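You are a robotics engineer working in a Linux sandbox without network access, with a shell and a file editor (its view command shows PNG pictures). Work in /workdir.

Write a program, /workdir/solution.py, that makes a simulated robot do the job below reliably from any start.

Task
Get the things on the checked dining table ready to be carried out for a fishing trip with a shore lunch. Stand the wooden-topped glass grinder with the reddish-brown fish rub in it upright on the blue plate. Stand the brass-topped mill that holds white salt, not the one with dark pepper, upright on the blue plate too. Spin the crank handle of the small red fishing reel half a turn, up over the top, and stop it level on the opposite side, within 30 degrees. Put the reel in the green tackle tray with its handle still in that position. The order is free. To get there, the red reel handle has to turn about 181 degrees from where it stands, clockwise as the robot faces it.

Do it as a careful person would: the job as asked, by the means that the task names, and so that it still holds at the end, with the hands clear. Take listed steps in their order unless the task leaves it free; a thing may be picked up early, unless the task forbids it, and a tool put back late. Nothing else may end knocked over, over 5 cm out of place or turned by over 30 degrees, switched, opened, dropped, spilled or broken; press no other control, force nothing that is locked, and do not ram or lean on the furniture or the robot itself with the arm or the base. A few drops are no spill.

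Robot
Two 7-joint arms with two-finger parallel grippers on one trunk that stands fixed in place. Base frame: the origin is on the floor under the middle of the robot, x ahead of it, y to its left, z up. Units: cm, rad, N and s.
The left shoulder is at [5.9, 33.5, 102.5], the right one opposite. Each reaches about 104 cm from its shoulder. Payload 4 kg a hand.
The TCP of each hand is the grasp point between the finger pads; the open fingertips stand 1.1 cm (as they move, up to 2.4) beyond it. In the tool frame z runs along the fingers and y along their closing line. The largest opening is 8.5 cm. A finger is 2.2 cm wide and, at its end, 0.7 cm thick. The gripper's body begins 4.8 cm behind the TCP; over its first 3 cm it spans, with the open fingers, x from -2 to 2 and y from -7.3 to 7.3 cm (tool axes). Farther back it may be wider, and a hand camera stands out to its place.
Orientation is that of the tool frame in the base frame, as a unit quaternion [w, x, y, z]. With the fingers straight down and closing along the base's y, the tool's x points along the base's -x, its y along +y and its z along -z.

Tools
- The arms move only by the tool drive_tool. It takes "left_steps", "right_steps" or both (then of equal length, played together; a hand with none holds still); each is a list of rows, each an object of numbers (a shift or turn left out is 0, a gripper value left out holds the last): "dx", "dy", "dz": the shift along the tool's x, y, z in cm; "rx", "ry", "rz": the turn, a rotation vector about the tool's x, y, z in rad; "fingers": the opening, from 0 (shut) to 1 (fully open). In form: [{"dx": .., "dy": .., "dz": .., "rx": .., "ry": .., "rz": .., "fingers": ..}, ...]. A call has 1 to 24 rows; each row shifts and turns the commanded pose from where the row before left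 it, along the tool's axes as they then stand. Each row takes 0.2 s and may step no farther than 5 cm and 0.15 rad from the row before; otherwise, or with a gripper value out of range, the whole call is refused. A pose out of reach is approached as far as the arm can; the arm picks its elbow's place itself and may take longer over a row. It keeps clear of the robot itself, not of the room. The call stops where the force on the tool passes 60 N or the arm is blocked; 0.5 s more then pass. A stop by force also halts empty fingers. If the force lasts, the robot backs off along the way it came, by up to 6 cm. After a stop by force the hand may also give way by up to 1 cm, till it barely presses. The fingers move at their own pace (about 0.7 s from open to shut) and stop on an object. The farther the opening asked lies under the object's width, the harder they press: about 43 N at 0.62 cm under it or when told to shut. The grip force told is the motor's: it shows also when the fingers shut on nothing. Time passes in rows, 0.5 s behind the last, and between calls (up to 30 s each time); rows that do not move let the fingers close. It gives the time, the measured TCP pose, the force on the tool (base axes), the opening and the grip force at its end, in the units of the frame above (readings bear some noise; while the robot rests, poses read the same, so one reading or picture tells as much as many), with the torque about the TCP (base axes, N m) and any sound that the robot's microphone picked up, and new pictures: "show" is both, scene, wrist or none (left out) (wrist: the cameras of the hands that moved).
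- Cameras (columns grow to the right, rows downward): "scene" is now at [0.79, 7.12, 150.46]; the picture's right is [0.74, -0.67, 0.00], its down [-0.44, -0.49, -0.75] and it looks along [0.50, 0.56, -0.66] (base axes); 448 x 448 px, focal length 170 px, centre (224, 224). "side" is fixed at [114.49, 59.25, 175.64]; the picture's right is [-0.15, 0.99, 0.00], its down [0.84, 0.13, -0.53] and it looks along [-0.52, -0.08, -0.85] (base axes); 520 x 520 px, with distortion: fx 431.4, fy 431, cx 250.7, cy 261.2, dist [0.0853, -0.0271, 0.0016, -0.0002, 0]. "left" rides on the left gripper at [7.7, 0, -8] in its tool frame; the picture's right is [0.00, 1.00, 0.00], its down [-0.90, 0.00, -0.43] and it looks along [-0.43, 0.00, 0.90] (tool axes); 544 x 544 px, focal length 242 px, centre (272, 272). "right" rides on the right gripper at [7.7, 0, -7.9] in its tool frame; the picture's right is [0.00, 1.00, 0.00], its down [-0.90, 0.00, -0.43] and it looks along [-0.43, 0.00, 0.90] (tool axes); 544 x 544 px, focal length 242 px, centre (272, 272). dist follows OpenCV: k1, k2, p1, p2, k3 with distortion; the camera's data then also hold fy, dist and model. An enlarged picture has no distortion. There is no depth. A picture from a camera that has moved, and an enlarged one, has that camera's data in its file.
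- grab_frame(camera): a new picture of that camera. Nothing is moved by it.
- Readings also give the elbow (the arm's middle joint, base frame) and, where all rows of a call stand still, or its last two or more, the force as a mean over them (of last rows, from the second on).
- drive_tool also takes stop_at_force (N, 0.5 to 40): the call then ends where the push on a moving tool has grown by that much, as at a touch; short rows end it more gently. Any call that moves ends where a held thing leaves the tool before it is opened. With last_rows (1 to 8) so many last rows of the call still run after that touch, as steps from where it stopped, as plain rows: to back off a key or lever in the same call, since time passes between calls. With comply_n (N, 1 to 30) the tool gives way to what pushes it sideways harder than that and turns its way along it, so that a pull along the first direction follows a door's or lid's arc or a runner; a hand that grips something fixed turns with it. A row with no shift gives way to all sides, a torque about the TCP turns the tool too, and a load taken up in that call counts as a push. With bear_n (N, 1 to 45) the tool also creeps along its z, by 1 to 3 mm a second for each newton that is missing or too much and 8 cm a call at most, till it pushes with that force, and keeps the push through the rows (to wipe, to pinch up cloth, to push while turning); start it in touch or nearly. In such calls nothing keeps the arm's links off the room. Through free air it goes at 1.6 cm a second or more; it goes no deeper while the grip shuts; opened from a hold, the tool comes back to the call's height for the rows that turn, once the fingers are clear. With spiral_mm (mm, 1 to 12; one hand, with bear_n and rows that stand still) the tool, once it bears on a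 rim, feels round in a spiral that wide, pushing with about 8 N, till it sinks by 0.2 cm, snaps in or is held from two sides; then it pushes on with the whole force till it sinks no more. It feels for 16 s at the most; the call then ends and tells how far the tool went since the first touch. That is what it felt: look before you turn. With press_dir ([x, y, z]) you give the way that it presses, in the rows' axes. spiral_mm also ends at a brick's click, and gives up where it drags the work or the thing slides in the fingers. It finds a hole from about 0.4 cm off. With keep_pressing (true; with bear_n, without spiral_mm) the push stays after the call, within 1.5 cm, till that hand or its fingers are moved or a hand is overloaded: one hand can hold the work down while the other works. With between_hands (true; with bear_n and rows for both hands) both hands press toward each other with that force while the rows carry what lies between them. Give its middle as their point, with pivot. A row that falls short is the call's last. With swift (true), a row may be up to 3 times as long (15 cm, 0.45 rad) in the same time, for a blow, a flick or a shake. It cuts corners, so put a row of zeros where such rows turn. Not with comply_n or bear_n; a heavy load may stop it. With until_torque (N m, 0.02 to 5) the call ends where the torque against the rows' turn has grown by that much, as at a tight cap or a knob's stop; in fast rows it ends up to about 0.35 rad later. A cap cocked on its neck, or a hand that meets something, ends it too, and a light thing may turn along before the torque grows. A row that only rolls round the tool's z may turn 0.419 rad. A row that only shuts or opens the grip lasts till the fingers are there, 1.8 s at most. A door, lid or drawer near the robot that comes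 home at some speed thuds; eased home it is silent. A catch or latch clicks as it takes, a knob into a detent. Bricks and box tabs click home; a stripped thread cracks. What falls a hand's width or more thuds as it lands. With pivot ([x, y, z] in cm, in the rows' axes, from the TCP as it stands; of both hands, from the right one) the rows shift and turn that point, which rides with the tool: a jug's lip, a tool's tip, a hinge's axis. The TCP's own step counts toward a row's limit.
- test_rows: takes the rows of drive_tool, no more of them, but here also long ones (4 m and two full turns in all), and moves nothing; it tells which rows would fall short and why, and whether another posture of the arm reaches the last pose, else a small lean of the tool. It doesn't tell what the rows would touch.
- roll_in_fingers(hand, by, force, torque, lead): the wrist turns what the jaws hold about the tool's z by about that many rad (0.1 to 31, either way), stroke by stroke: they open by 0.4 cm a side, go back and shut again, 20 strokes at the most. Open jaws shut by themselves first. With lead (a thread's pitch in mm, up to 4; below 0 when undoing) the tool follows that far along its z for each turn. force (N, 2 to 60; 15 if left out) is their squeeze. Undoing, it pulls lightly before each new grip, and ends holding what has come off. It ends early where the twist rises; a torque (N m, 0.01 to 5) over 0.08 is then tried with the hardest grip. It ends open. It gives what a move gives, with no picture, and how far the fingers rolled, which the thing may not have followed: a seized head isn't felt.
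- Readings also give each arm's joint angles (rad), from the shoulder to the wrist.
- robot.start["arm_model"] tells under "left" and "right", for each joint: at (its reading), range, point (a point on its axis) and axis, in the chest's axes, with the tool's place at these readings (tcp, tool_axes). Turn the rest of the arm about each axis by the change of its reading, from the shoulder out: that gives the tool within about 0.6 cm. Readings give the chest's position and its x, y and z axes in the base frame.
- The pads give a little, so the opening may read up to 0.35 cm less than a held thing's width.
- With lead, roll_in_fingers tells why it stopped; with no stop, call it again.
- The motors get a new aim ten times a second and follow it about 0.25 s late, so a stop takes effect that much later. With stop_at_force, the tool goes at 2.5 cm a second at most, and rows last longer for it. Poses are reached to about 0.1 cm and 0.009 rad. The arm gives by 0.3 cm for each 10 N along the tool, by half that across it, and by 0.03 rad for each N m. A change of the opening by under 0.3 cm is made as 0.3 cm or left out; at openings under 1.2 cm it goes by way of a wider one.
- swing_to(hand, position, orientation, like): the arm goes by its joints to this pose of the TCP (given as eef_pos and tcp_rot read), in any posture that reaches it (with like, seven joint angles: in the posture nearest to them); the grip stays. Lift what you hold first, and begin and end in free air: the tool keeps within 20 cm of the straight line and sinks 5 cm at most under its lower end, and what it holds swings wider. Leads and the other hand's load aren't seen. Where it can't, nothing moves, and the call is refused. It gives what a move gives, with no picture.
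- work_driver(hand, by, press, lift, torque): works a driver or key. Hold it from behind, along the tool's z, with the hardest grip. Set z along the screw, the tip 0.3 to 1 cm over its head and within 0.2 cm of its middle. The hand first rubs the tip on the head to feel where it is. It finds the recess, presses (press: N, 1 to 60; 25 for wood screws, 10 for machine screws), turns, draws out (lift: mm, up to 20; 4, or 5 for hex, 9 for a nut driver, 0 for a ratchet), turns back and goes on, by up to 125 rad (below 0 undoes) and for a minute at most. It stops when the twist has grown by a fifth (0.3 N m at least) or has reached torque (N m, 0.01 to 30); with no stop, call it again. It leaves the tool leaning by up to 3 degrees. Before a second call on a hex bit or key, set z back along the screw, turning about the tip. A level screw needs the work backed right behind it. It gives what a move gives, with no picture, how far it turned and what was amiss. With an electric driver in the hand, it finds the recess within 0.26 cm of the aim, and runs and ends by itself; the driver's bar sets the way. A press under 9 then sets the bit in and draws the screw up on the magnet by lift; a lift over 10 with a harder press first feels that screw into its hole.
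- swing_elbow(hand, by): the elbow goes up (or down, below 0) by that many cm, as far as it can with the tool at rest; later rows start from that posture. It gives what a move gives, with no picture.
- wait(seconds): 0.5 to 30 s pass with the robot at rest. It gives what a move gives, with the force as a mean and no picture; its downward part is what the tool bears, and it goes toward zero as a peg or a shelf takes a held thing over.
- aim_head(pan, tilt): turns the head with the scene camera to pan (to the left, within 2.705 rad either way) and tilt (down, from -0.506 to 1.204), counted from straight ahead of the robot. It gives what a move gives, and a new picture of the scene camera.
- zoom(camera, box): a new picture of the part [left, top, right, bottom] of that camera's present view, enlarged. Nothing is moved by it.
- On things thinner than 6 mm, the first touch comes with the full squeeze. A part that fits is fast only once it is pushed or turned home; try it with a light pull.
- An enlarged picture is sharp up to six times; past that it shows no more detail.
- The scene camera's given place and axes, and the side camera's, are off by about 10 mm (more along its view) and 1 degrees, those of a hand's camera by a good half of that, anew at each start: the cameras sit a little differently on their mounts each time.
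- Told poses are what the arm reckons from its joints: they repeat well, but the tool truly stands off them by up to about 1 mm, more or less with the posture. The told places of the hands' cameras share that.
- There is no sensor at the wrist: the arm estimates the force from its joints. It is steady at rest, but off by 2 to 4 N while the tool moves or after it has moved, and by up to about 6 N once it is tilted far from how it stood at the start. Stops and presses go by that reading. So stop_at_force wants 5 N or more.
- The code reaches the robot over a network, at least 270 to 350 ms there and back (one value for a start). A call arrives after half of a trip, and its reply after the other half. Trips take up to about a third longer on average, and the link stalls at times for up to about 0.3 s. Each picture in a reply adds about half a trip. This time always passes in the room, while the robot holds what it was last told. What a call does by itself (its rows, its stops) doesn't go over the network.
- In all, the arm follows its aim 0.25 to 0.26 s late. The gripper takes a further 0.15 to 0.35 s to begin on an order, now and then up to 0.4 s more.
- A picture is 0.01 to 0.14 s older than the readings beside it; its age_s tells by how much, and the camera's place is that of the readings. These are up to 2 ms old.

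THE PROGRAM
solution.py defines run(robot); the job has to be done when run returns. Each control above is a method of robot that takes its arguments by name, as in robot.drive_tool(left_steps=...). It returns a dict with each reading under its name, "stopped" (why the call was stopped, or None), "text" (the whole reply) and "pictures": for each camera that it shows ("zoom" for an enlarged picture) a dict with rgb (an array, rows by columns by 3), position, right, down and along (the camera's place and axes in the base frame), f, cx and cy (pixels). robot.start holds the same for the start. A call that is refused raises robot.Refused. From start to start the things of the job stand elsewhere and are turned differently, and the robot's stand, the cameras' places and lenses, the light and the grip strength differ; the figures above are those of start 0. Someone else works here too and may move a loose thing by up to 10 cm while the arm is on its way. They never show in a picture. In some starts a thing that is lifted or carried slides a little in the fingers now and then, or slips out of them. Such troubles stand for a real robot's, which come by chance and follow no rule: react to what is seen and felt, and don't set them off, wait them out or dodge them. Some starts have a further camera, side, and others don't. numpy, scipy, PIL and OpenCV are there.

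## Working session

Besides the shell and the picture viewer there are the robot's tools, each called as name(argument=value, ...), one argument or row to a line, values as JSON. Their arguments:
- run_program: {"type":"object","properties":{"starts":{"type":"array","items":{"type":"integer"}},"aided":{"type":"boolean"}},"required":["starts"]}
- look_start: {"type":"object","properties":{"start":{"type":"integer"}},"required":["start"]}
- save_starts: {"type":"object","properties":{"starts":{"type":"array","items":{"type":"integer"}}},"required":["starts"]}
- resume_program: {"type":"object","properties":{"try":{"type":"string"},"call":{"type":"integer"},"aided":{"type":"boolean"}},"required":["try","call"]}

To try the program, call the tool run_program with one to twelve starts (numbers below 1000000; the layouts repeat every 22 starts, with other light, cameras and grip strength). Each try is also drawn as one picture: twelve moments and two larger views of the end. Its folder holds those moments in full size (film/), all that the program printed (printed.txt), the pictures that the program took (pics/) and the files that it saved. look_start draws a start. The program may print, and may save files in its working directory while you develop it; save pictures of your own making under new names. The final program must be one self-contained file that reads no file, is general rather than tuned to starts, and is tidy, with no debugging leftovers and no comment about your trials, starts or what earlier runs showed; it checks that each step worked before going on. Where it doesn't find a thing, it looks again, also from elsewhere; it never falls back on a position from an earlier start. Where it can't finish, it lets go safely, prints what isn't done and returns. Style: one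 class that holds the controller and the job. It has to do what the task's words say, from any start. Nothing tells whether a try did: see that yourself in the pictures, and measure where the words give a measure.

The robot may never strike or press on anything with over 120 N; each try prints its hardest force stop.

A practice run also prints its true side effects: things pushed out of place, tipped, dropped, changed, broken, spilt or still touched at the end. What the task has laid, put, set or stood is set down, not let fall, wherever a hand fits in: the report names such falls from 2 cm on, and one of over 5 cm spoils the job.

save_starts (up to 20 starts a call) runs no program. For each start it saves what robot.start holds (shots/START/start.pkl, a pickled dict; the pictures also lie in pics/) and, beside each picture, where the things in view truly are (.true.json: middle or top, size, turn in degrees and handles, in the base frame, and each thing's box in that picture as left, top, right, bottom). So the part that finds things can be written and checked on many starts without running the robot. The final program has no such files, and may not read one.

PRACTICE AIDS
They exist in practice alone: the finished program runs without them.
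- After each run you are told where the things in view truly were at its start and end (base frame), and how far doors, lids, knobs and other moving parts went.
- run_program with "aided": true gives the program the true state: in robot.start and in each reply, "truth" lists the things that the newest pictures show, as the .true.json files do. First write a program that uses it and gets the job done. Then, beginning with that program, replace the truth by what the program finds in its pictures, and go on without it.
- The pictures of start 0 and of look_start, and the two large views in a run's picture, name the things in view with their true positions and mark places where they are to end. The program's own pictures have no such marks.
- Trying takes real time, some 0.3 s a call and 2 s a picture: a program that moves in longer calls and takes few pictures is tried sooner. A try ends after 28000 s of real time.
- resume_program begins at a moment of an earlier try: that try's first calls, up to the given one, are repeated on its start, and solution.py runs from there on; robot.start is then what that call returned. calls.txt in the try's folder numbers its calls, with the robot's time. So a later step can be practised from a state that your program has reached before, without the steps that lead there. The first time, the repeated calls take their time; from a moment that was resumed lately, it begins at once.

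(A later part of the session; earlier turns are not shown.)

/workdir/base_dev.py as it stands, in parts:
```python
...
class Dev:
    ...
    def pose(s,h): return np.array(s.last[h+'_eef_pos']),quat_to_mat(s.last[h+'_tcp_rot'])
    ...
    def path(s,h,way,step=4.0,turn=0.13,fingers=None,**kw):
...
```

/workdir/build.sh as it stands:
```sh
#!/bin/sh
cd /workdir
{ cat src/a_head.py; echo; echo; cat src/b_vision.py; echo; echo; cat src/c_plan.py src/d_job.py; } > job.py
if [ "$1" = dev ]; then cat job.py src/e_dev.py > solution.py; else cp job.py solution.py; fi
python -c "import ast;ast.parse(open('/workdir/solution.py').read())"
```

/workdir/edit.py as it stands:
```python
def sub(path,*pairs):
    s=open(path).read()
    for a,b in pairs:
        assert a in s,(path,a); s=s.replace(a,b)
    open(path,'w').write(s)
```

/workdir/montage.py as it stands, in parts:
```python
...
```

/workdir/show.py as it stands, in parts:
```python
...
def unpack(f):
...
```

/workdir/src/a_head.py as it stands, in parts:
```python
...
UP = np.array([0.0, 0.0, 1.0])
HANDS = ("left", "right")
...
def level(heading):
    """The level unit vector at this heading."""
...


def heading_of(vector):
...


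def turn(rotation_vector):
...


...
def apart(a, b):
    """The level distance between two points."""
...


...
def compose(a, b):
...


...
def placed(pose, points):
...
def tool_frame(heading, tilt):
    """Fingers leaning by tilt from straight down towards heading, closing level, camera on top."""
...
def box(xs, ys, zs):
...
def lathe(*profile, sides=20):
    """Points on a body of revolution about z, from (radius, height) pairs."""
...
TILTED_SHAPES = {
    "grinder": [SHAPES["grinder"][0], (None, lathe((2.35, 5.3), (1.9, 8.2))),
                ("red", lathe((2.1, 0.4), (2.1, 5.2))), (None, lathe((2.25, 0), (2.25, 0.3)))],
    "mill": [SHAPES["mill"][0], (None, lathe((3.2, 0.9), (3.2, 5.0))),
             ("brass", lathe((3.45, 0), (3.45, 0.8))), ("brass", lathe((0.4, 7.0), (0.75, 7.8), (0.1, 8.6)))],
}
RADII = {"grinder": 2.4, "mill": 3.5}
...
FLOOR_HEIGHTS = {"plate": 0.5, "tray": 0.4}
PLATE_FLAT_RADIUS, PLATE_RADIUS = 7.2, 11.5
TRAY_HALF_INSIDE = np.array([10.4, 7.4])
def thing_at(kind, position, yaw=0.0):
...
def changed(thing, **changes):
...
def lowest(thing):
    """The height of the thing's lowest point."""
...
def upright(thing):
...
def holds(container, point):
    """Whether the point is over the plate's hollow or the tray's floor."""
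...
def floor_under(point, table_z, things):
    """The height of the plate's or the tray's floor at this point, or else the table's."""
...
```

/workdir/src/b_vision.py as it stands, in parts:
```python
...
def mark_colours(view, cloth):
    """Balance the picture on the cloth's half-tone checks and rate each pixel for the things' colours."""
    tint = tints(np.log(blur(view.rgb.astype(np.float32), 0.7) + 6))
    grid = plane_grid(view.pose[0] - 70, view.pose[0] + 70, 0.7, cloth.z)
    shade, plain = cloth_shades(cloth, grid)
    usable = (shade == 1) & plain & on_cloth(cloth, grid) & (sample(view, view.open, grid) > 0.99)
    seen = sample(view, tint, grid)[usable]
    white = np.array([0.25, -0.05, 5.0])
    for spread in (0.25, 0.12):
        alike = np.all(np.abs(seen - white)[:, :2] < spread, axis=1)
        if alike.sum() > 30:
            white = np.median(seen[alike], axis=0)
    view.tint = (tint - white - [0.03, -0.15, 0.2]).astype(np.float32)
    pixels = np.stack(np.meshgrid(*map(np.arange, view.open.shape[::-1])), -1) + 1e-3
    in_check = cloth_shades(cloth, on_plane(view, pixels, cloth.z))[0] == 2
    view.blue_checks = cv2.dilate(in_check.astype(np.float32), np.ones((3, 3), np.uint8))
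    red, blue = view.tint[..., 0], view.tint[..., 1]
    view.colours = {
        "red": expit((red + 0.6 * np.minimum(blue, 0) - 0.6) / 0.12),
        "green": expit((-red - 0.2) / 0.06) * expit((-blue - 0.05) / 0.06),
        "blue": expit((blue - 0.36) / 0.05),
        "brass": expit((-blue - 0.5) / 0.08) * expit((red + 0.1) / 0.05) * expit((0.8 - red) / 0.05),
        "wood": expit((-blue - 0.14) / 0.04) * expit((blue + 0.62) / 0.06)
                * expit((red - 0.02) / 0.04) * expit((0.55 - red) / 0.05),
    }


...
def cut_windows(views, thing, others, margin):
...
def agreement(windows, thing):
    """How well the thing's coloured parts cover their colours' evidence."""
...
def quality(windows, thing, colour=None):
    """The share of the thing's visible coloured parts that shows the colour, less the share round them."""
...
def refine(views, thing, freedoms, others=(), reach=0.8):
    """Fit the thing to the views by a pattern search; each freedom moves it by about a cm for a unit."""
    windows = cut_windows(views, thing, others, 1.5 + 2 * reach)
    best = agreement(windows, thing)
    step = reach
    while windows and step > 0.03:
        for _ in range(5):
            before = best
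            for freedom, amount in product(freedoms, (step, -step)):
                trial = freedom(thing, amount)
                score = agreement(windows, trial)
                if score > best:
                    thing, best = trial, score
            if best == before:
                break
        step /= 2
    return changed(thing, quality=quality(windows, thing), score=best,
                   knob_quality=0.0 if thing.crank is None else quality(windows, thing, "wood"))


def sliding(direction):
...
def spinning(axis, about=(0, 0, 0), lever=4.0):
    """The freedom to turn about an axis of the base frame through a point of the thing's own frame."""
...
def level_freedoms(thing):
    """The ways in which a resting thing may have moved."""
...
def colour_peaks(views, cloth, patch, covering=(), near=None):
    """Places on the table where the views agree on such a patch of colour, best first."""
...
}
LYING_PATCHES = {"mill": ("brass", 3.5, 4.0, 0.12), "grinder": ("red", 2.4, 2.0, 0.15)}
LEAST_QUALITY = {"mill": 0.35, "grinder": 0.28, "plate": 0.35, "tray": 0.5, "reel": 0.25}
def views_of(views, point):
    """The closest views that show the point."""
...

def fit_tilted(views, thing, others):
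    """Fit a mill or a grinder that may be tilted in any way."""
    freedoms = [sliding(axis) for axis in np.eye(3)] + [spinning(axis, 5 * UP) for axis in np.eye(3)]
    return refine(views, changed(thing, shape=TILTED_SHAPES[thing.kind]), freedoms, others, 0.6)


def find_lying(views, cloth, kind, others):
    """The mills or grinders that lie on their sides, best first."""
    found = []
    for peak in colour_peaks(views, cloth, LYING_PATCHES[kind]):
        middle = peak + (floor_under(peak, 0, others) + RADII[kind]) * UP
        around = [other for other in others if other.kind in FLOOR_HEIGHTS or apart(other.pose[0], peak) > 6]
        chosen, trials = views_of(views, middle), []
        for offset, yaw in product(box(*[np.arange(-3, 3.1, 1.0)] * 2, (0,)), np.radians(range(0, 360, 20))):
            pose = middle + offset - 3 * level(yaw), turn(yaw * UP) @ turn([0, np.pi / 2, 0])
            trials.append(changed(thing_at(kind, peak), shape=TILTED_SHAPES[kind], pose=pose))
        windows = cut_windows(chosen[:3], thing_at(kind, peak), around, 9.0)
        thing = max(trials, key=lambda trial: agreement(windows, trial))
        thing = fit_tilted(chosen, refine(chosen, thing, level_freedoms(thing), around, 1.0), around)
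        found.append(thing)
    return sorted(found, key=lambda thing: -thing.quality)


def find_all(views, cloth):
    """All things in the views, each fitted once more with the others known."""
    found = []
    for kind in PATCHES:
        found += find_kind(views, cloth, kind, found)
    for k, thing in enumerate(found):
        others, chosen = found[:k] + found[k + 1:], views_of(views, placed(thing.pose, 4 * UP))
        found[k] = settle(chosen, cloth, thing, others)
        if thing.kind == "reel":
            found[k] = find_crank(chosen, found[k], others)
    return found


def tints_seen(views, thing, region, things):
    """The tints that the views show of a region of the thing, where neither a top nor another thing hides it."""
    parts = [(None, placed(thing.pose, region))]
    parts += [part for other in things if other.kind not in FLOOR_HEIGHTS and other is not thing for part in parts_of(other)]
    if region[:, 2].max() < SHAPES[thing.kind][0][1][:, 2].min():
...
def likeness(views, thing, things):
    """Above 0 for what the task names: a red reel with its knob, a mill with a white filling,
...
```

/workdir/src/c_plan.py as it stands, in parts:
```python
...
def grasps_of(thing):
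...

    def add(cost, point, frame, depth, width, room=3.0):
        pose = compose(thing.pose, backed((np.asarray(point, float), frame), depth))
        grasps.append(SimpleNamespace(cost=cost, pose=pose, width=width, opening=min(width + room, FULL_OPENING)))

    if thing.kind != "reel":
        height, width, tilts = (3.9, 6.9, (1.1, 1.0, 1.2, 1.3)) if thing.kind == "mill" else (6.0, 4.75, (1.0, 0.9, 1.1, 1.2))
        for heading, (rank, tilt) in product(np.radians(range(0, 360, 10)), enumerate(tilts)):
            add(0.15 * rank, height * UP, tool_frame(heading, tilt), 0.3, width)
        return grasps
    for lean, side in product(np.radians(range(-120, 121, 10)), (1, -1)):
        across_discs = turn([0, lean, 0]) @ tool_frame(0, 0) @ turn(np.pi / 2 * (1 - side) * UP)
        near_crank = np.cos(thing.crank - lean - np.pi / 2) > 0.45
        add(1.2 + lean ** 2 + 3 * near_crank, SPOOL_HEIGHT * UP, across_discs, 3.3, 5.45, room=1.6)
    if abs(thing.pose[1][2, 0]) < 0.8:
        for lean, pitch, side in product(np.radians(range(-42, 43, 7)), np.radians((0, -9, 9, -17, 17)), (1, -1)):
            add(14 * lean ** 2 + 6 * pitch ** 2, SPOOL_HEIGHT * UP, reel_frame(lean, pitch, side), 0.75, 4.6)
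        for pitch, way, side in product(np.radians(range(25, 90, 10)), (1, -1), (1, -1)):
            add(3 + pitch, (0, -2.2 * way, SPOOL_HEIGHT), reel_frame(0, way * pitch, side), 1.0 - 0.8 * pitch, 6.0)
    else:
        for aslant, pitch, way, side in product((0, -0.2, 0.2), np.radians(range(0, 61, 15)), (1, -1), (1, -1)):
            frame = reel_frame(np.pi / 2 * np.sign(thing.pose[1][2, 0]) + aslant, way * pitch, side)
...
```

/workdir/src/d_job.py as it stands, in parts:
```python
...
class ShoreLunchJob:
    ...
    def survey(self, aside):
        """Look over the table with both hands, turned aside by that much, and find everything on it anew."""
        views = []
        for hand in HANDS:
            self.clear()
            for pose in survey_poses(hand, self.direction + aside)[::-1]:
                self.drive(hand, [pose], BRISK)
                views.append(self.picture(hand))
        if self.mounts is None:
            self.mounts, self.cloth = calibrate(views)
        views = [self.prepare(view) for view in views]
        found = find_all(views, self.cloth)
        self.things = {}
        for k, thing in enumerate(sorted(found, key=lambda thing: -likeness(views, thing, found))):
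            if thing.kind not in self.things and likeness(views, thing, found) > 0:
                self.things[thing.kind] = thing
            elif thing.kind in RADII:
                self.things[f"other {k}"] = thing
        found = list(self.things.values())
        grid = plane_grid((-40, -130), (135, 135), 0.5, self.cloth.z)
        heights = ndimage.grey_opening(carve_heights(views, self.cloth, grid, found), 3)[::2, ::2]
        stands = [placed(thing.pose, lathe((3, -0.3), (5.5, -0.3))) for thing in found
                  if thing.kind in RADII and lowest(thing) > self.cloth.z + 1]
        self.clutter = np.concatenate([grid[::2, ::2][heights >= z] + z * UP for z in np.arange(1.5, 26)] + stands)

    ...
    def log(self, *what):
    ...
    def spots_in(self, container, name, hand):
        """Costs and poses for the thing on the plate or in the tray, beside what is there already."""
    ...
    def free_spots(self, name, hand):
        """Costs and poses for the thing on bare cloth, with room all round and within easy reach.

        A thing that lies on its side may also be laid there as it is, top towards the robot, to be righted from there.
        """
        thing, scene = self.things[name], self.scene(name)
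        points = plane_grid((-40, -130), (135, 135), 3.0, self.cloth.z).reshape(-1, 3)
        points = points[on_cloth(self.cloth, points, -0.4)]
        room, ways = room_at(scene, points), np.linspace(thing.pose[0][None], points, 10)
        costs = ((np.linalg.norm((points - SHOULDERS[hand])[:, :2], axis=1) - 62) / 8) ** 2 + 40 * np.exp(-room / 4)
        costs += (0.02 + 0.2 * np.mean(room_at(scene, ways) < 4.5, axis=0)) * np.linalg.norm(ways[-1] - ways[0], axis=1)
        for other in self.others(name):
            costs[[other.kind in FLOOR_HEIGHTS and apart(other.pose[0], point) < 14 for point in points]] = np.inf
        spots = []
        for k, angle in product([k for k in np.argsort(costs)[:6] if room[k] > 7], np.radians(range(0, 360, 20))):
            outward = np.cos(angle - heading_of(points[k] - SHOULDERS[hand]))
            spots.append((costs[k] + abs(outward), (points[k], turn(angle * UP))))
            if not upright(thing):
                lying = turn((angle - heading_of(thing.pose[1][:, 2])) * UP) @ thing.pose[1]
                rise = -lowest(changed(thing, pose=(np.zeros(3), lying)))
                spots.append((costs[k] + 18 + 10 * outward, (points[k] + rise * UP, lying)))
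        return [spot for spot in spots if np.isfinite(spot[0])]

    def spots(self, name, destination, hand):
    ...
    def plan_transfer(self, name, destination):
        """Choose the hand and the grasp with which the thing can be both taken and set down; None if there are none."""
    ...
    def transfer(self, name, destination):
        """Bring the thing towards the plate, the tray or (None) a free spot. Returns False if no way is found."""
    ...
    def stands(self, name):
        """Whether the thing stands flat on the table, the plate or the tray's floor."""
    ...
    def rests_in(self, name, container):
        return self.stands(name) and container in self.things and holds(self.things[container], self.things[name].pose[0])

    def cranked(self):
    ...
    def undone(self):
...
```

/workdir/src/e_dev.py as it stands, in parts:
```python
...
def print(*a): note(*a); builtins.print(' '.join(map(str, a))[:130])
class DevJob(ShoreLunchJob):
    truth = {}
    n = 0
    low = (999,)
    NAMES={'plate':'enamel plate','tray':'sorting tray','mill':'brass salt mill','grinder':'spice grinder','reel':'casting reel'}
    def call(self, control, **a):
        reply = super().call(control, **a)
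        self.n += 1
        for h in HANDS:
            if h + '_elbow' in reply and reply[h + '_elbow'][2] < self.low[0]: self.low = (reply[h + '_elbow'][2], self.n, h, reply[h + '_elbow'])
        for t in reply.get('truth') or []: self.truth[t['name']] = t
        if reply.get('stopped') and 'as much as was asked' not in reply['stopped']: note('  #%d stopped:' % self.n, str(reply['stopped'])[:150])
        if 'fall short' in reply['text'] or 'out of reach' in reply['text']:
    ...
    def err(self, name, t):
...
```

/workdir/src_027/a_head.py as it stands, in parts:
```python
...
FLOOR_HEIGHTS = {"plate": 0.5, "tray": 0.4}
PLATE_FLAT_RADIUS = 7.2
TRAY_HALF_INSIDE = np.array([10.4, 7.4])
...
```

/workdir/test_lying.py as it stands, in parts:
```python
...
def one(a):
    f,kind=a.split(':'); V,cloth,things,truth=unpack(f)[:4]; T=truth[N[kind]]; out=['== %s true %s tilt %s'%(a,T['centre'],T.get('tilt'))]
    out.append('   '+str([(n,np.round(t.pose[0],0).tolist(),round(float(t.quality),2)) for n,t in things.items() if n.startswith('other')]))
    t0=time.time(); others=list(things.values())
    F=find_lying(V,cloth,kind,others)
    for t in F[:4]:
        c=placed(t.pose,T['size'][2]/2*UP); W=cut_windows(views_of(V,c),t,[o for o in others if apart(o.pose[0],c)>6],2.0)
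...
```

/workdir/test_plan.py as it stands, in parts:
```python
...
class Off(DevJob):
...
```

View /workdir/v/d.png

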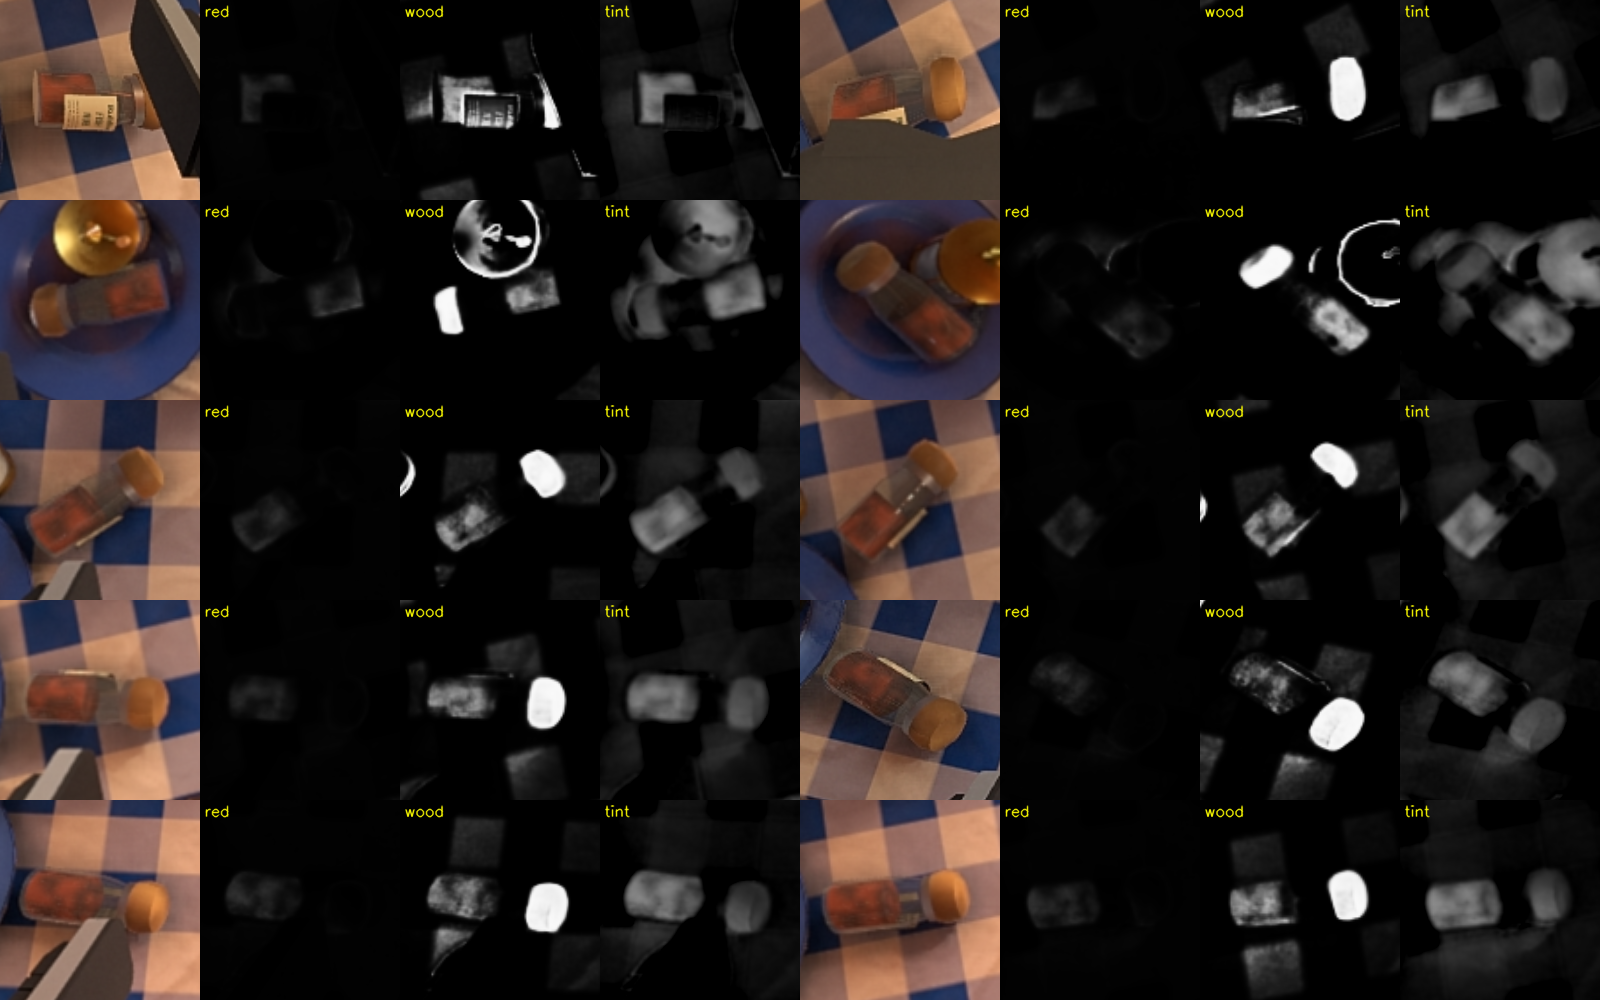

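```bash
cd /workdir && cat > /tmp/e.py <<'E'
import sys; sys.path.insert(0,'/workdir')
from edit import sub
sub('src/a_head.py',('("red", lathe((2.1, 0.4)','("rub", lathe((2.1, 0.4)'))
sub('src/b_vision.py',
('''        "green": expit''','''        "rub": expit((red + 0.5 * blue - 0.17) / 0.04) * expit((0.7 - red) / 0.05) * expit((0.03 - blue) / 0.04),
        "green": expit'''),
('("red", 2.4, 2.0, 0.15)','("wood", 2.3, 1.8, 0.35)'),
('offset - 3 * level(yaw)','offset - (3 if kind == "mill" else 10) * level(yaw)'),
('around, 9.0)','around, 12.0)'),
)
E
python /tmp/e.py && ./build.sh dev && sed -i "s/'red'/'rub'/" test_lying.py; last(){ k=$1; shift; for s in "$@"; do echo $(ls runs/028_start$s/*_survey.pkl | tail -1):$k; done; }; python test_lying.py $(last grinder 0 2 5 9 12) $(last mill 3 0) | grep -v other
```

```text
== runs/028_start0/145_survey.pkl:grinder true [34.6, 74.5, 78.4] tilt 90
   q 0.74 red 0.31 like 0.30 c [34.7 74.6 78.3] err [ 0.1  0.1 -0.1] tilt 88 low -0.2
   q 0.29 red -0.00 like -1.00 c [-0.7 70.9 78.8] err [-35.3  -3.6   0.4] tilt 85 low 0.1
   q 0.20 red 0.05 like 0.39 c [58.  92.7 78.3] err [23.4 18.2 -0.1] tilt 78 low -1.1
   q 0.18 red -0.00 like -0.38 c [35.2 75.8 74. ] err [ 0.6  1.3 -4.4] tilt 34 low -8.1
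   9 peaks 7s
== runs/028_start2/134_survey.pkl:grinder true [79.3, 44.7, 78.8] tilt 90
   q 0.13 red 0.03 like -0.26 c [ 45.8 -26.1  78.7] err [-33.5 -70.8  -0.1] tilt 90 low 0.3
   q 0.13 red 0.03 like -0.26 c [ 45.8 -26.1  78.7] err [-33.5 -70.8  -0.1] tilt 90 low 0.3
   q 0.12 red 0.03 like -0.15 c [ 49.  -69.3  79.5] err [ -30.3 -114.     0.7] tilt 108 low -0.1
   q 0.11 red 0.03 like -0.15 c [ 49.  -48.2  79.6] err [-30.3 -92.9   0.8] tilt 104 low 0.3
   10 peaks 10s
== runs/028_start5/144_survey.pkl:grinder true [76.8, 24.7, 78.4] tilt 90
   q 0.64 red 0.66 like 0.25 c [76.9 24.7 78.3] err [ 0.1  0.  -0.1] tilt 87 low -0.2
   q 0.26 red -0.01 like -1.00 c [109.8 -80.1  76.9] err [  33.  -104.8   -1.5] tilt 129 low -4.1
   q 0.24 red 0.00 like -0.17 c [ 49.8 -19.7  77.4] err [-27.  -44.4  -1. ] tilt 141 low -4.0
   q 0.22 red 0.01 like -0.04 c [ 100.1 -100.8   78.4] err [  23.3 -125.5   -0. ] tilt 92 low 0.0
   10 peaks 8s
== runs/028_start9/144_survey.pkl:grinder true [64.9, 29.9, 78.4] tilt 90
   q 0.49 red -0.00 like -0.69 c [62.8 21.6 78.2] err [-2.1 -8.3 -0.2] tilt 91 low -0.1
   q 0.24 red -0.01 like -0.01 c [  99.9 -100.5   78.3] err [ 3.500e+01 -1.304e+02 -1.000e-01] tilt 93 low -0.2
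   q 0.18 red 0.01 like -0.23 c [ 46.1 -24.2  79.1] err [-18.8 -54.1   0.7] tilt 91 low 0.8
   q 0.13 red 0.07 like -0.33 c [49.1  0.8 78.2] err [-15.8 -29.1  -0.2] tilt 89 low -0.1
   10 peaks 9s
== runs/028_start12/140_survey.pkl:grinder true [73.6, 30.4, 78.4] tilt 90
   q 0.73 red 0.65 like 0.31 c [73.6 30.4 78.2] err [ 0.   0.  -0.2] tilt 88 low -0.2
   q 0.31 red 0.03 like -0.14 c [ 49.7 -63.9  84. ] err [-23.9 -94.3   5.6] tilt 82 low 4.9
   q 0.22 red 0.05 like -0.32 c [52.5 31.3 79.5] err [-21.1   0.9   1.1] tilt 136 low -1.8
   q 0.14 red 0.09 like -0.16 c [ 52.4 -16.6  77.1] err [-21.2 -47.   -1.3] tilt 92 low -1.3
   10 peaks 8s
== runs/028_start3/139_survey.pkl:mill true [85.6, 10.6, 79.5] tilt 90
   q 0.46 red 0.00 like 0.65 c [85.8 10.4 79.4] err [ 0.2 -0.2 -0.1] tilt 86 low -0.3
   q 0.42 red 0.00 like 0.83 c [109.8  13.5  80.2] err [24.2  2.9  0.7] tilt 96 low 0.7
   q 0.13 red 0.00 like 0.23 c [106.6 -89.   79. ] err [ 21.  -99.6  -0.5] tilt 92 low -0.5
   3 peaks 3s
== runs/028_start0/145_survey.pkl:mill true [47.6, 141.8, 79.5] tilt 90
   q 0.50 red 0.00 like 0.03 c [ 55.9 100.1  81. ] err [  8.3 -41.7   1.5] tilt 111 low 1.5
   q 0.16 red 0.00 like 0.39 c [103.1  74.1  78.3] err [ 55.5 -67.7  -1.2] tilt 77 low -2.1
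   q 0.12 red 0.00 like 0.72 c [102.6  71.5  78.9] err [ 55.  -70.3  -0.6] tilt 89 low -0.6
   3 peaks 4s
```

```bash
cd /workdir && cat > /tmp/e.py <<'E'
import sys; sys.path.insert(0,'/workdir')
from edit import sub
sub('src/b_vision.py',
('("wood", 2.3, 1.8, 0.35)','("rub", 2.4, 2.0, 0.2)'),
('offset - (3 if kind == "mill" else 10) * level(yaw)','offset - 3 * level(yaw)'),
('        around = [other for other in others if other.kind in FLOOR_HEIGHTS or apart(other.pose[0], peak) > 6]\n',''),
('thing_at(kind, peak), around, 12.0)','changed(trials[0], pose=(middle - 3 * UP, np.eye(3))), others, 9.0)'),
('around, 1.0), around)','others, 1.0), others)'),
)
E
python /tmp/e.py && ./build.sh dev && sed -i "s/others=list(things.values())/others=[t for n,t in things.items() if not n.startswith('other') or t.quality>0.5]/" test_lying.py; last(){ k=$1; shift; for s in "$@"; do echo $(ls runs/028_start$s/*_survey.pkl | tail -1):$k; done; }; python test_lying.py $(last grinder 0 2 5 9 12) $(last mill 3 0) runs/027_start79/114_survey.pkl:mill| grep -v other
```

```text
== runs/028_start0/145_survey.pkl:grinder true [34.6, 74.5, 78.4] tilt 90
   q 0.71 red 0.31 like 0.30 c [34.7 74.6 78.4] err [0.1 0.1 0. ] tilt 88 low 0.0
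   q 0.35 red 0.13 like -0.27 c [-1.3 77.2 79. ] err [-35.9   2.7   0.6] tilt 85 low 0.2
   q 0.34 red 0.17 like -0.26 c [-1.3 77.  78.5] err [-35.9   2.5   0.1] tilt 90 low 0.1
   q 0.33 red 0.07 like -0.26 c [-1.6 76.7 78.5] err [-36.2   2.2   0.1] tilt 88 low 0.1
   10 peaks 10s
== runs/028_start2/134_survey.pkl:grinder true [79.3, 44.7, 78.8] tilt 90
   q 0.47 red 0.60 like -0.22 c [79.7 44.6 78.3] err [ 0.4 -0.1 -0.5] tilt 90 low 0.0
   q 0.17 red 0.02 like -0.23 c [ 47.8 -47.5  82.6] err [-31.5 -92.2   3.8] tilt 89 low 4.2
   q 0.11 red 0.13 like -0.16 c [  74.7 -107.7   78.4] err [  -4.6 -152.4   -0.4] tilt 89 low 0.0
   q 0.08 red 0.15 like -0.19 c [ 52.3 -49.   78.4] err [-27.  -93.7  -0.4] tilt 90 low 0.1
   10 peaks 12s
== runs/028_start5/144_survey.pkl:grinder true [76.8, 24.7, 78.4] tilt 90
   q 0.57 red 0.65 like 0.24 c [76.9 24.8 78.2] err [ 0.1  0.1 -0.2] tilt 87 low -0.4
   q 0.18 red 0.21 like -0.20 c [52.9 37.7 79.5] err [-23.9  13.    1.1] tilt 110 low -0.3
   q 0.16 red 0.14 like -0.30 c [ 52.4 -40.7  78.7] err [-24.4 -65.4   0.3] tilt 88 low 0.2
   q 0.16 red 0.14 like -0.30 c [ 52.4 -40.7  78.7] err [-24.4 -65.4   0.3] tilt 88 low 0.2
   10 peaks 10s
== runs/028_start9/144_survey.pkl:grinder true [64.9, 29.9, 78.4] tilt 90
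   q 0.67 red 0.60 like 0.28 c [65.  30.1 78. ] err [ 0.1  0.2 -0.4] tilt 91 low -0.3
   q 0.19 red 0.09 like -0.15 c [ 49.  -27.1  81. ] err [-15.9 -57.    2.6] tilt 74 low 1.3
   q 0.14 red 0.10 like -0.19 c [ 49.7 -42.2  79.5] err [-15.2 -72.1   1.1] tilt 80 low 0.3
   q 0.11 red 0.14 like -0.15 c [ 52.8 -44.6  78.8] err [-12.1 -74.5   0.4] tilt 76 low -0.8
   10 peaks 12s
== runs/028_start12/140_survey.pkl:grinder true [73.6, 30.4, 78.4] tilt 90
   q 0.65 red 0.65 like 0.31 c [73.7 30.5 78. ] err [ 0.1  0.1 -0.4] tilt 89 low -0.3
   q 0.14 red 0.07 like -0.18 c [  75.1 -104.3   78.4] err [   1.5 -134.7   -0. ] tilt 91 low 0.0
   q 0.14 red 0.07 like -0.18 c [  75.  -104.3   78.4] err [   1.4 -134.7   -0. ] tilt 90 low 0.0
   q 0.12 red 0.15 like -0.10 c [  99.8 -101.8   78.3] err [ 2.620e+01 -1.322e+02 -1.000e-01] tilt 87 low -0.2
   10 peaks 9s
== runs/028_start3/139_survey.pkl:mill true [85.6, 10.6, 79.5] tilt 90
   q 0.46 red 0.00 like 0.65 c [85.8 10.4 79.4] err [ 0.2 -0.2 -0.1] tilt 86 low -0.3
   q 0.13 red 0.00 like 0.23 c [106.6 -89.   79. ] err [ 21.  -99.6  -0.5] tilt 92 low -0.5
   q 0.06 red 0.00 like -0.28 c [106.   12.5  78.7] err [20.4  1.9 -0.8] tilt 174 low -1.2
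   3 peaks 3s
== runs/028_start0/145_survey.pkl:mill true [47.6, 141.8, 79.5] tilt 90
   q 0.16 red 0.00 like 0.39 c [103.1  74.1  78.3] err [ 55.5 -67.7  -1.2] tilt 77 low -2.1
   q 0.14 red 0.00 like 0.71 c [104.8  72.1  76.8] err [ 57.2 -69.7  -2.7] tilt 56 low -4.7
   q 0.04 red 0.00 like 0.01 c [60.4 93.5 80.2] err [ 12.8 -48.3   0.7] tilt 98 low 0.7
   3 peaks 3s
== runs/027_start79/114_survey.pkl:mill true [90.7, 24.7, 79.5] tilt 90
   q 0.60 red 0.00 like 0.30 c [90.8 24.5 79.5] err [ 0.1 -0.2 -0. ] tilt 89 low -0.0
   q 0.00 red 0.00 like -0.25 c [109.7  30.9  79.4] err [19.   6.2 -0.1] tilt 89 low -0.1
   2 peaks 2s
```

```bash
cd /workdir && cat > test_tilt.py <<'E'
import sys,time
from show import *
from multiprocessing import Pool
N={'mill':'brass salt mill','grinder':'spice grinder'}
def one(f):
    V,cloth,things,truth=unpack(f)[:4]; out=f[5:]
    for kind in N:
        if kind not in things: continue
        T=truth[N[kind]]; t=things[kind]; others=[o for o in things.values() if o is not t]
        ch=views_of(V,placed(t.pose,4*UP)); g=fit_tilted(ch,t,others); c=placed(g.pose,T['size'][2]/2*UP)
        base=agreement(cut_windows(ch,t if 0 else changed(t,shape=g.shape),others,2.7),changed(t,shape=g.shape))
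        out+='  %s true %2d fit %2.0f q %.2f>%.2f gain %.2f err %.1f'%(kind[:4],T.get('tilt',0),np.degrees(np.arccos(min(1,g.pose[1][2,2]))),t.quality,g.quality,g.score/base,np.linalg.norm(c-T['centre']))
    return out
with Pool(2) as p:
    for r in p.imap(one,sys.argv[1:]): print(r,flush=True)
E
python test_tilt.py $(for s in 2 5 7 9 12; do ls runs/028_start$s/*_survey.pkl | tail -1; done) $(for d in runs/027_start* runs/023_start*; do ls $d/*_survey.pkl | head -1; done)  $(for d in runs/027_start8*; do ls $d/*_survey.pkl | tail -1; done)
```

```text
028_start2/134_survey.pkl  mill true  9 fit 12 q 0.64>0.68 gain 1.18 err 0.2
028_start5/144_survey.pkl  mill true 23 fit 27 q 0.61>0.65 gain 1.90 err 0.0
028_start7/139_survey.pkl  mill true 27 fit 29 q 0.62>0.68 gain 1.73 err 0.2  grin true  0 fit  0 q 0.79>0.80 gain 1.03 err 0.4
028_start9/144_survey.pkl  mill true  9 fit 12 q 0.69>0.69 gain 1.14 err 0.2
028_start12/140_survey.pkl  mill true 31 fit 35 q 0.51>0.63 gain 4.82 err 0.5
027_start78/032_survey.pkl  mill true  0 fit  1 q 0.66>0.64 gain 1.02 err 0.2  grin true  0 fit  2 q 0.79>0.80 gain 1.07 err 0.4
027_start79/032_survey.pkl  mill true  0 fit  0 q 0.66>0.64 gain 1.00 err 0.4  grin true  0 fit  1 q 0.77>0.77 gain 1.03 err 0.3
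027_start80/032_survey.pkl  mill true  0 fit  2 q 0.65>0.64 gain 1.01 err 0.2  grin true  0 fit  0 q 0.78>0.78 gain 1.01 err 0.2
027_start81/032_survey.pkl  mill true  0 fit  2 q 0.65>0.63 gain 1.03 err 0.3  grin true  0 fit  1 q 0.81>0.82 gain 1.04 err 0.3
027_start82/032_survey.pkl  mill true  0 fit  1 q 0.69>0.67 gain 1.01 err 0.1  grin true  0 fit  0 q 0.79>0.79 gain 1.00 err 0.2
027_start83/032_survey.pkl  mill true  0 fit  2 q 0.67>0.63 gain 1.04 err 0.3  grin true  0 fit  3 q 0.77>0.77 gain 1.06 err 0.3
027_start84/032_survey.pkl  mill true  0 fit  2 q 0.65>0.64 gain 1.02 err 0.3  grin true  0 fit  1 q 0.78>0.80 gain 1.03 err 0.3
027_start85/032_survey.pkl  mill true  0 fit  1 q 0.66>0.64 gain 1.01 err 0.3  grin true  0 fit  3 q 0.79>0.79 gain 1.05 err 0.3
027_start86/032_survey.pkl  mill true  0 fit  1 q 0.65>0.64 gain 1.02 err 0.2  grin true  0 fit  2 q 0.79>0.79 gain 1.04 err 0.3
027_start87/032_survey.pkl  mill true  0 fit  1 q 0.64>0.62 gain 1.01 err 0.3  grin true  0 fit  0 q 0.79>0.80 gain 1.03 err 0.3
027_start88/032_survey.pkl  mill true  0 fit  1 q 0.58>0.61 gain 1.01 err 0.3  grin true  0 fit  1 q 0.72>0.71 gain 1.01 err 0.4
027_start92/032_survey.pkl  mill true  0 fit  0 q 0.55>0.59 gain 1.02 err 0.1  grin true  0 fit  2 q 0.78>0.81 gain 1.07 err 0.3
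023_start64/032_survey.pkl  mill true  0 fit  1 q 0.64>0.64 gain 1.00 err 0.2  grin true  0 fit  2 q 0.79>0.78 gain 1.02 err 0.2
023_start65/032_survey.pkl  mill true  0 fit  2 q 0.65>0.63 gain 1.03 err 0.2  grin true  0 fit  0 q 0.80>0.81 gain 1.03 err 0.1
023_start66/032_survey.pkl  mill true  0 fit  2 q 0.49>0.56 gain 1.03 err 0.2  grin true  0 fit  0 q 0.77>0.76 gain 1.00 err 0.3
023_start67/032_survey.pkl  mill true  0 fit  1 q 0.63>0.63 gain 1.03 err 0.3  grin true  0 fit  0 q 0.71>0.71 gain 1.00 err 0.2
023_start68/032_survey.pkl  mill true  0 fit  2 q 0.69>0.64 gain 1.02 err 0.2  grin true  0 fit  0 q 0.80>0.81 gain 1.04 err 0.2
023_start69/032_survey.pkl  mill true  0 fit  2 q 0.72>0.67 gain 1.03 err 0.2  grin true  0 fit  2 q 0.79>0.78 gain 1.06 err 0.3
023_start70/032_survey.pkl  mill true  0 fit  0 q 0.55>0.59 gain 1.01 err 0.2  grin true  0 fit  1 q 0.76>0.80 gain 1.08 err 0.5
023_start71/032_survey.pkl  mill true  0 fit  2 q 0.64>0.63 gain 1.06 err 0.3  grin true  0 fit  0 q 0.70>0.69 gain 1.01 err 0.2
023_start72/032_survey.pkl  mill true  0 fit  3 q 0.66>0.63 gain 1.10 err 0.3  grin true  0 fit  1 q 0.77>0.77 gain 1.02 err 0.1
023_start73/032_survey.pkl  mill true  0 fit  2 q 0.69>0.66 gain 1.02 err 0.4  grin true  0 fit  1 q 0.80>0.80 gain 1.04 err 0.2
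027_start80/322_survey.pkl  mill true  0 fit  5 q 0.81>0.76 gain 1.02 err 0.1  grin true  0 fit  0 q 0.79>0.81 gain 1.06 err 0.3
027_start81/285_survey.pkl  mill true  0 fit  8 q 0.77>0.71 gain 1.03 err 0.1  grin true  0 fit  0 q 0.78>0.79 gain 1.04 err 0.2
027_start82/246_survey.pkl  mill true  0 fit  2 q 0.80>0.74 gain 1.01 err 0.1  grin true  0 fit  4 q 0.80>0.81 gain 1.09 err 0.2
027_start83/252_survey.pkl  mill true  0 fit  6 q 0.74>0.67 gain 1.04 err 0.1  grin true  0 fit  0 q 0.78>0.79 gain 1.03 err 0.2
027_start84/261_survey.pkl  mill true  0 fit  1 q 0.79>0.72 gain 1.01 err 0.2  grin true  0 fit  2 q 0.75>0.76 gain 1.05 err 0.2
027_start85/222_survey.pkl  mill true  0 fit  6 q 0.79>0.75 gain 1.02 err 0.2  grin true  0 fit  0 q 0.78>0.78 gain 1.03 err 0.2
027_start86/241_survey.pkl  mill true  0 fit  4 q 0.81>0.74 gain 1.01 err 0.2  grin true  0 fit  0 q 0.80>0.81 gain 1.03 err 0.2
027_start87/222_survey.pkl  mill true  0 fit  2 q 0.78>0.73 gain 1.01 err 0.2  grin true  0 fit  0 q 0.78>0.78 gain 1.00 err 0.1
027_start88/212_survey.pkl  mill true  0 fit  5 q 0.82>0.76 gain 1.02 err 0.3  grin true  0 fit  0 q 0.81>0.83 gain 1.07 err 0.5
```

```bash
cd /workdir && cat > /tmp/e.py <<'E'
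import sys; sys.path.insert(0,'/workdir')
from edit import sub
sub('src/a_head.py',('PLATE_FLAT_RADIUS, PLATE_RADIUS = 7.2, 11.5','PLATE_FLAT_RADIUS = 7.2'))
s=open('src/b_vision.py').read()
a=s.index('def fit_tilted'); b=s.index('def find_all(')
s=s[:a]+s[b:]
s+='''

def fit_tilted(views, thing, others):
    """Fit a mill or a grinder that may be tilted in any way."""
    freedoms = [sliding(axis) for axis in np.eye(3)] + [spinning(axis, 5 * UP) for axis in np.eye(3)]
    return refine(views, changed(thing, shape=TILTED_SHAPES[thing.kind]), freedoms, others, 0.6)


def find_lying(views, cloth, kind, others):
    """The salt mill or the grinder with the rub, if it lies on its side somewhere; else None."""
    found = []
    for peak in colour_peaks(views, cloth, LYING_PATCHES[kind]):
        middle = peak + (floor_under(peak, 0, others) + RADII[kind]) * UP
        chosen, thing = views_of(views, middle), changed(thing_at(kind, peak), shape=TILTED_SHAPES[kind])
        windows = cut_windows(chosen[:3], thing, others, 9.0)
        poses = [(middle + offset - 3 * level(yaw), turn(yaw * UP) @ turn([0, np.pi / 2, 0]))
                 for offset, yaw in product(box(range(-3, 4), range(-3, 4), (0,)), np.radians(range(0, 360, 20)))]
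        thing = max((changed(thing, pose=pose) for pose in poses), key=lambda trial: agreement(windows, trial))
        thing = fit_tilted(chosen, refine(chosen, thing, level_freedoms(thing), others, 1.0), others)
        if kind == "mill":
            fills = likeness(views, thing, others) > 0
        else:
            fills = quality(cut_windows(chosen, thing, others, 2.0), thing, "rub") > 0.2
        if fills and thing.quality > 0.37 and -1.0 < lowest(thing) - cloth.z < 3.2:
            found.append(thing)
    return max(found, key=lambda thing: thing.quality, default=None)


def identify(views, cloth):
    """The things of the job under their kinds' names, and their look-alikes under other names."""
    found, things = find_all(views, cloth), {}
    for k, thing in enumerate(sorted(found, key=lambda thing: -likeness(views, thing, found))):
        if thing.kind not in things and likeness(views, thing, found) > 0:
            things[thing.kind] = thing
        elif thing.kind in RADII:
            things[f"other {k}"] = thing
    for kind in RADII:
        if kind in things:
            others = [thing for name, thing in things.items() if name != kind]
            fit = fit_tilted(views_of(views, placed(things[kind].pose, 4 * UP)), things[kind], others)
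        else:
            things = {name: thing for name, thing in things.items() if name == thing.kind or thing.quality > 0.5}
            fit = find_lying(views, cloth, kind, list(things.values()))
        if fit is not None and not upright(fit):
            things[kind] = fit
    return things
'''
open('src/b_vision.py','w').write(s)
sub('src/d_job.py',
('''        found = find_all(views, self.cloth)
        self.things = {}
        for k, thing in enumerate(sorted(found, key=lambda thing: -likeness(views, thing, found))):
            if thing.kind not in self.things and likeness(views, thing, found) > 0:
                self.things[thing.kind] = thing
            elif thing.kind in RADII:
                self.things[f"other {k}"] = thing
''','''        self.things = identify(views, self.cloth)
'''),
('''        A thing that lies on its side may also be laid there as it is, top towards the robot, to be righted from there.''',
 '''        A thing that lies on its side may also be laid there as it is, turned so that it can be righted from there.'''),
('''                spots.append((costs[k] + 18 + 10 * outward, (points[k] + rise * UP, lying)))''',
 '''                awkward = 1 + outward if name == "reel" else abs(outward + 0.3)
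                spots.append((costs[k] + 8 + 10 * awkward, (points[k] + rise * UP, lying)))'''),
('''        return self.stands(name) and container in self.things and holds(self.things[container], self.things[name].pose[0])
''','''        if not self.stands(name) or container not in self.things:
            return False
        base, foot = self.things[container], self.things[name].pose[0]
        if container == "plate":
            return apart(base.pose[0], foot) + RADII[name] < PLATE_FLAT_RADIUS + 0.3
        return holds(base, foot)

    def leaves_room(self, name):
        """Whether what else is to go on the plate is there already, or finds a spot that isn't behind this thing."""
        waiting = [other for other in RADII if name in RADII and other != name and not self.rests_in(other, "plate")]
        reach = np.hypot(*self.things[name].pose[0][:2]) + 2
        return all(any(np.hypot(*spot[0][:2]) < reach for _, spot in self.spots_in("plate", other, HANDS[0]))
                   for other in waiting)
'''),
('''        for _ in range(5):
            if name not in self.things or container not in self.things or self.rests_in(name, container):
                return
            if not (self.transfer(name, container) or self.transfer(name, None)):
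                return
''','''        detours = 0
        for _ in range(5 if name in self.things and container in self.things else 0):
            if self.rests_in(name, container) and self.leaves_room(name):
                return
            if not self.transfer(name, container):
                detours += 1
                if detours > 2 or not self.transfer(name, None):
                    return
'''),
)
sub('src/c_plan.py',
('''            add(0.15 * rank, height * UP, tool_frame(heading, tilt), 0.3, width)
''','''            add(0.15 * rank, height * UP, tool_frame(heading, tilt), 0.3, width)
        if thing.pose[1][2, 2] < 0.5:
            down = heading_of(-thing.pose[1][2])
            for aslant, tilt, roll in product((0, -0.3, 0.3), (1.3, 1.55, 1.8, 2.05), (0, np.pi)):
                add(1 + abs(aslant), 0.85 * height * UP, tool_frame(down + aslant, tilt) @ turn(roll * UP), 0.3, width)
'''))
E
python /tmp/e.py && ./build.sh dev && cat > test_plan3.py <<'E'
from test_plan import *
from multiprocessing import Pool
import io,contextlib
def one(a):
  f,kind=a.split(':'); o=io.StringIO()
  with contextlib.redirect_stdout(o):
    j=Off(f,True); t0=time.time(); print('=====',a,j.err(kind,j.things[kind]) if kind in j.things else 'MISSING', j.undone())
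    for _ in range(3):
        if kind not in j.things or j.rests_in(kind,'plate'): break
        p=j.plan_transfer(kind,'plate'); d='plate'
        if p is None: p=j.plan_transfer(kind,None); d=None
        j.log('plan',kind,d,p)
        if p is None: break
        j.things[kind]=changed(j.things[kind],pose=compose(p.put,p.grip))
        print('   -> up %.2f'%j.things[kind].pose[1][2,2],round(time.time()-t0))
  return o.getvalue()
with Pool(2) as p:
    for r in p.imap(one,sys.argv[1:]): print(r,end='',flush=True)
E
last(){ k=$1; shift; for s in "$@"; do echo $(ls runs/028_start$s/*_survey.pkl | tail -1):$k; done; }; python test_plan3.py $(last grinder 0 2 5 9 12) $(last mill 3 0 5 7 9 12) runs/027_start79/114_survey.pkl:mill
```

```text
===== runs/028_start0/145_survey.pkl:grinder [31.7 79.7 78.3] q 0.71 TIPPED p-3 r88 ERR [-2.94  5.16  3.05] ["the grinder isn't on the plate", "the salt mill isn't on the plate", "the reel's handle isn't turned", "the reel isn't in the tray"]
#0 0s plan grinder plate left cost 1.6 w 4.8 [34.8 74.4 78.7] tilt 31 head 127 -> [22.2 93.6 82.7] tilt 57 head 108
   -> up 1.00 1
===== runs/028_start2/134_survey.pkl:grinder [79.2 38.7 78.4] q 0.47 TIPPED p3 r90 ERR [-0.07 -5.97  2.97] ["the grinder isn't on the plate", "the salt mill isn't on the plate", "the reel's handle isn't turned", "the reel isn't in the tray"]
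#0 0s plan grinder None None
===== runs/028_start5/144_survey.pkl:grinder [73.6 29.6 77.8] q 0.57 TIPPED p-4 r87 ERR [-3.16  4.91  2.51] ["the grinder isn't on the plate", "the salt mill isn't on the plate", "the reel's handle isn't turned", "the reel isn't in the tray"]
#0 0s plan grinder None left cost 14.5 w 4.8 [76.4 25.4 78.4] tilt 17 head -56 -> [65.9  9.9 78.8] tilt 17 head 80
   -> up 0.06 1
#0 0s plan grinder plate left cost 1.4 w 4.8 [66.1 11.  78.9] tilt 29 head -94 -> [70.2 42.2 82.7] tilt 57 head -24
   -> up 1.00 2
===== runs/028_start9/144_survey.pkl:grinder [66.9 35.6 78.1] q 0.67 TIPPED p2 r91 ERR [2.03 5.72 2.31] ["the grinder isn't on the plate", "the salt mill isn't on the plate", "the reel's handle isn't turned", "the reel isn't in the tray"]
#0 0s plan grinder plate left cost 2.0 w 4.8 [64.9 29.8 78.3] tilt 33 head 68 -> [65.6 52.2 82.6] tilt 57 head -24
   -> up 1.00 1
===== runs/028_start12/140_survey.pkl:grinder [74.3 36.3 77.9] q 0.65 TIPPED p-11 r89 ERR [0.66 5.88 2.3 ] ["the grinder isn't on the plate", "the salt mill isn't on the plate", "the reel's handle isn't turned", "the reel isn't in the tray"]
#0 0s plan grinder plate left cost 3.1 w 4.8 [73.7 30.2 78.3] tilt 20 head 86 -> [78.8 51.6 82.5] tilt 69 head -2
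   -> up 1.00 1
===== runs/028_start3/139_survey.pkl:mill [81.1 10.9 79.1] q 0.46 TIPPED p-36 r86 ERR [-4.51  0.35  4.21] ["the grinder isn't on the plate", "the salt mill isn't on the plate", "the reel's handle isn't turned", "the reel isn't in the tray"]
#0 0s plan mill None left cost 14.7 w 6.9 [84.2 10.7 79.6] tilt 35 head -34 -> [69.4 52.7 79.8] tilt 35 head 93
   -> up 0.06 1
#0 0s plan mill plate left cost 1.4 w 6.9 [68.9 53.4 79.9] tilt 28 head -28 -> [68.6 11.2 80.5] tilt 63 head 8
   -> up 1.00 1
===== runs/028_start0/145_survey.pkl:mill MISSING ["the grinder isn't on the plate", "the salt mill isn't on the plate", "the reel's handle isn't turned", "the reel isn't in the tray"]
===== runs/028_start5/144_survey.pkl:mill [78.6 36.9 77.5] q 0.65 TIPPED p1 r27 ERR [-2.12  0.4   1.58] ["the grinder isn't on the plate", "the salt mill isn't on the plate", "the reel's handle isn't turned", "the reel isn't in the tray"]
#0 0s plan mill plate left cost 0.6 w 6.9 [80.1 36.6 81.2] tilt 36 head -8 -> [69.1 42.  80.5] tilt 63 head -24
   -> up 1.00 1
===== runs/028_start7/139_survey.pkl:mill [76.4 20.2 77.5] q 0.68 TIPPED p12 r27 ERR [-1.98  1.28  1.99] ["the grinder isn't on the plate", "the salt mill isn't on the plate", "the reel's handle isn't turned", "the reel isn't in the tray"]
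#0 0s plan mill plate left cost 0.8 w 6.9 [77.9 19.2 81.1] tilt 34 head -43 -> [68.4 26.3 80.4] tilt 63 head -42
   -> up 1.00 1
===== runs/028_start9/144_survey.pkl:mill [72.4 46.8 76.4] q 0.69 ERR [0.05 0.11 0.04] ["the grinder isn't on the plate", "the salt mill isn't on the plate", "the reel's handle isn't turned", "the reel isn't in the tray"]
#0 0s plan mill plate left cost 0.9 w 6.9 [72.2 46.9 80.5] tilt 63 head -20 -> [72.  50.8 80.5] tilt 63 head -8
   -> up 1.00 1
===== runs/028_start12/140_survey.pkl:mill [85.  43.9 77.5] q 0.63 TIPPED p25 r25 ERR [-2.43  1.1   1.54] ["the grinder isn't on the plate", "the salt mill isn't on the plate", "the reel's handle isn't turned", "the reel isn't in the tray"]
#0 0s plan mill plate left cost 0.3 w 6.9 [86.9 42.9 81. ] tilt 39 head 37 -> [77.7 51.3 80.4] tilt 63 head 14
   -> up 1.00 1
===== runs/027_start79/114_survey.pkl:mill [90.4 29.2 79.4] q 0.60 TIPPED p5 r89 ERR [-0.34  4.55  3.91] ["the salt mill isn't on the plate", "the reel's handle isn't turned", "the reel isn't in the tray"]
#0 0s plan mill None None
```

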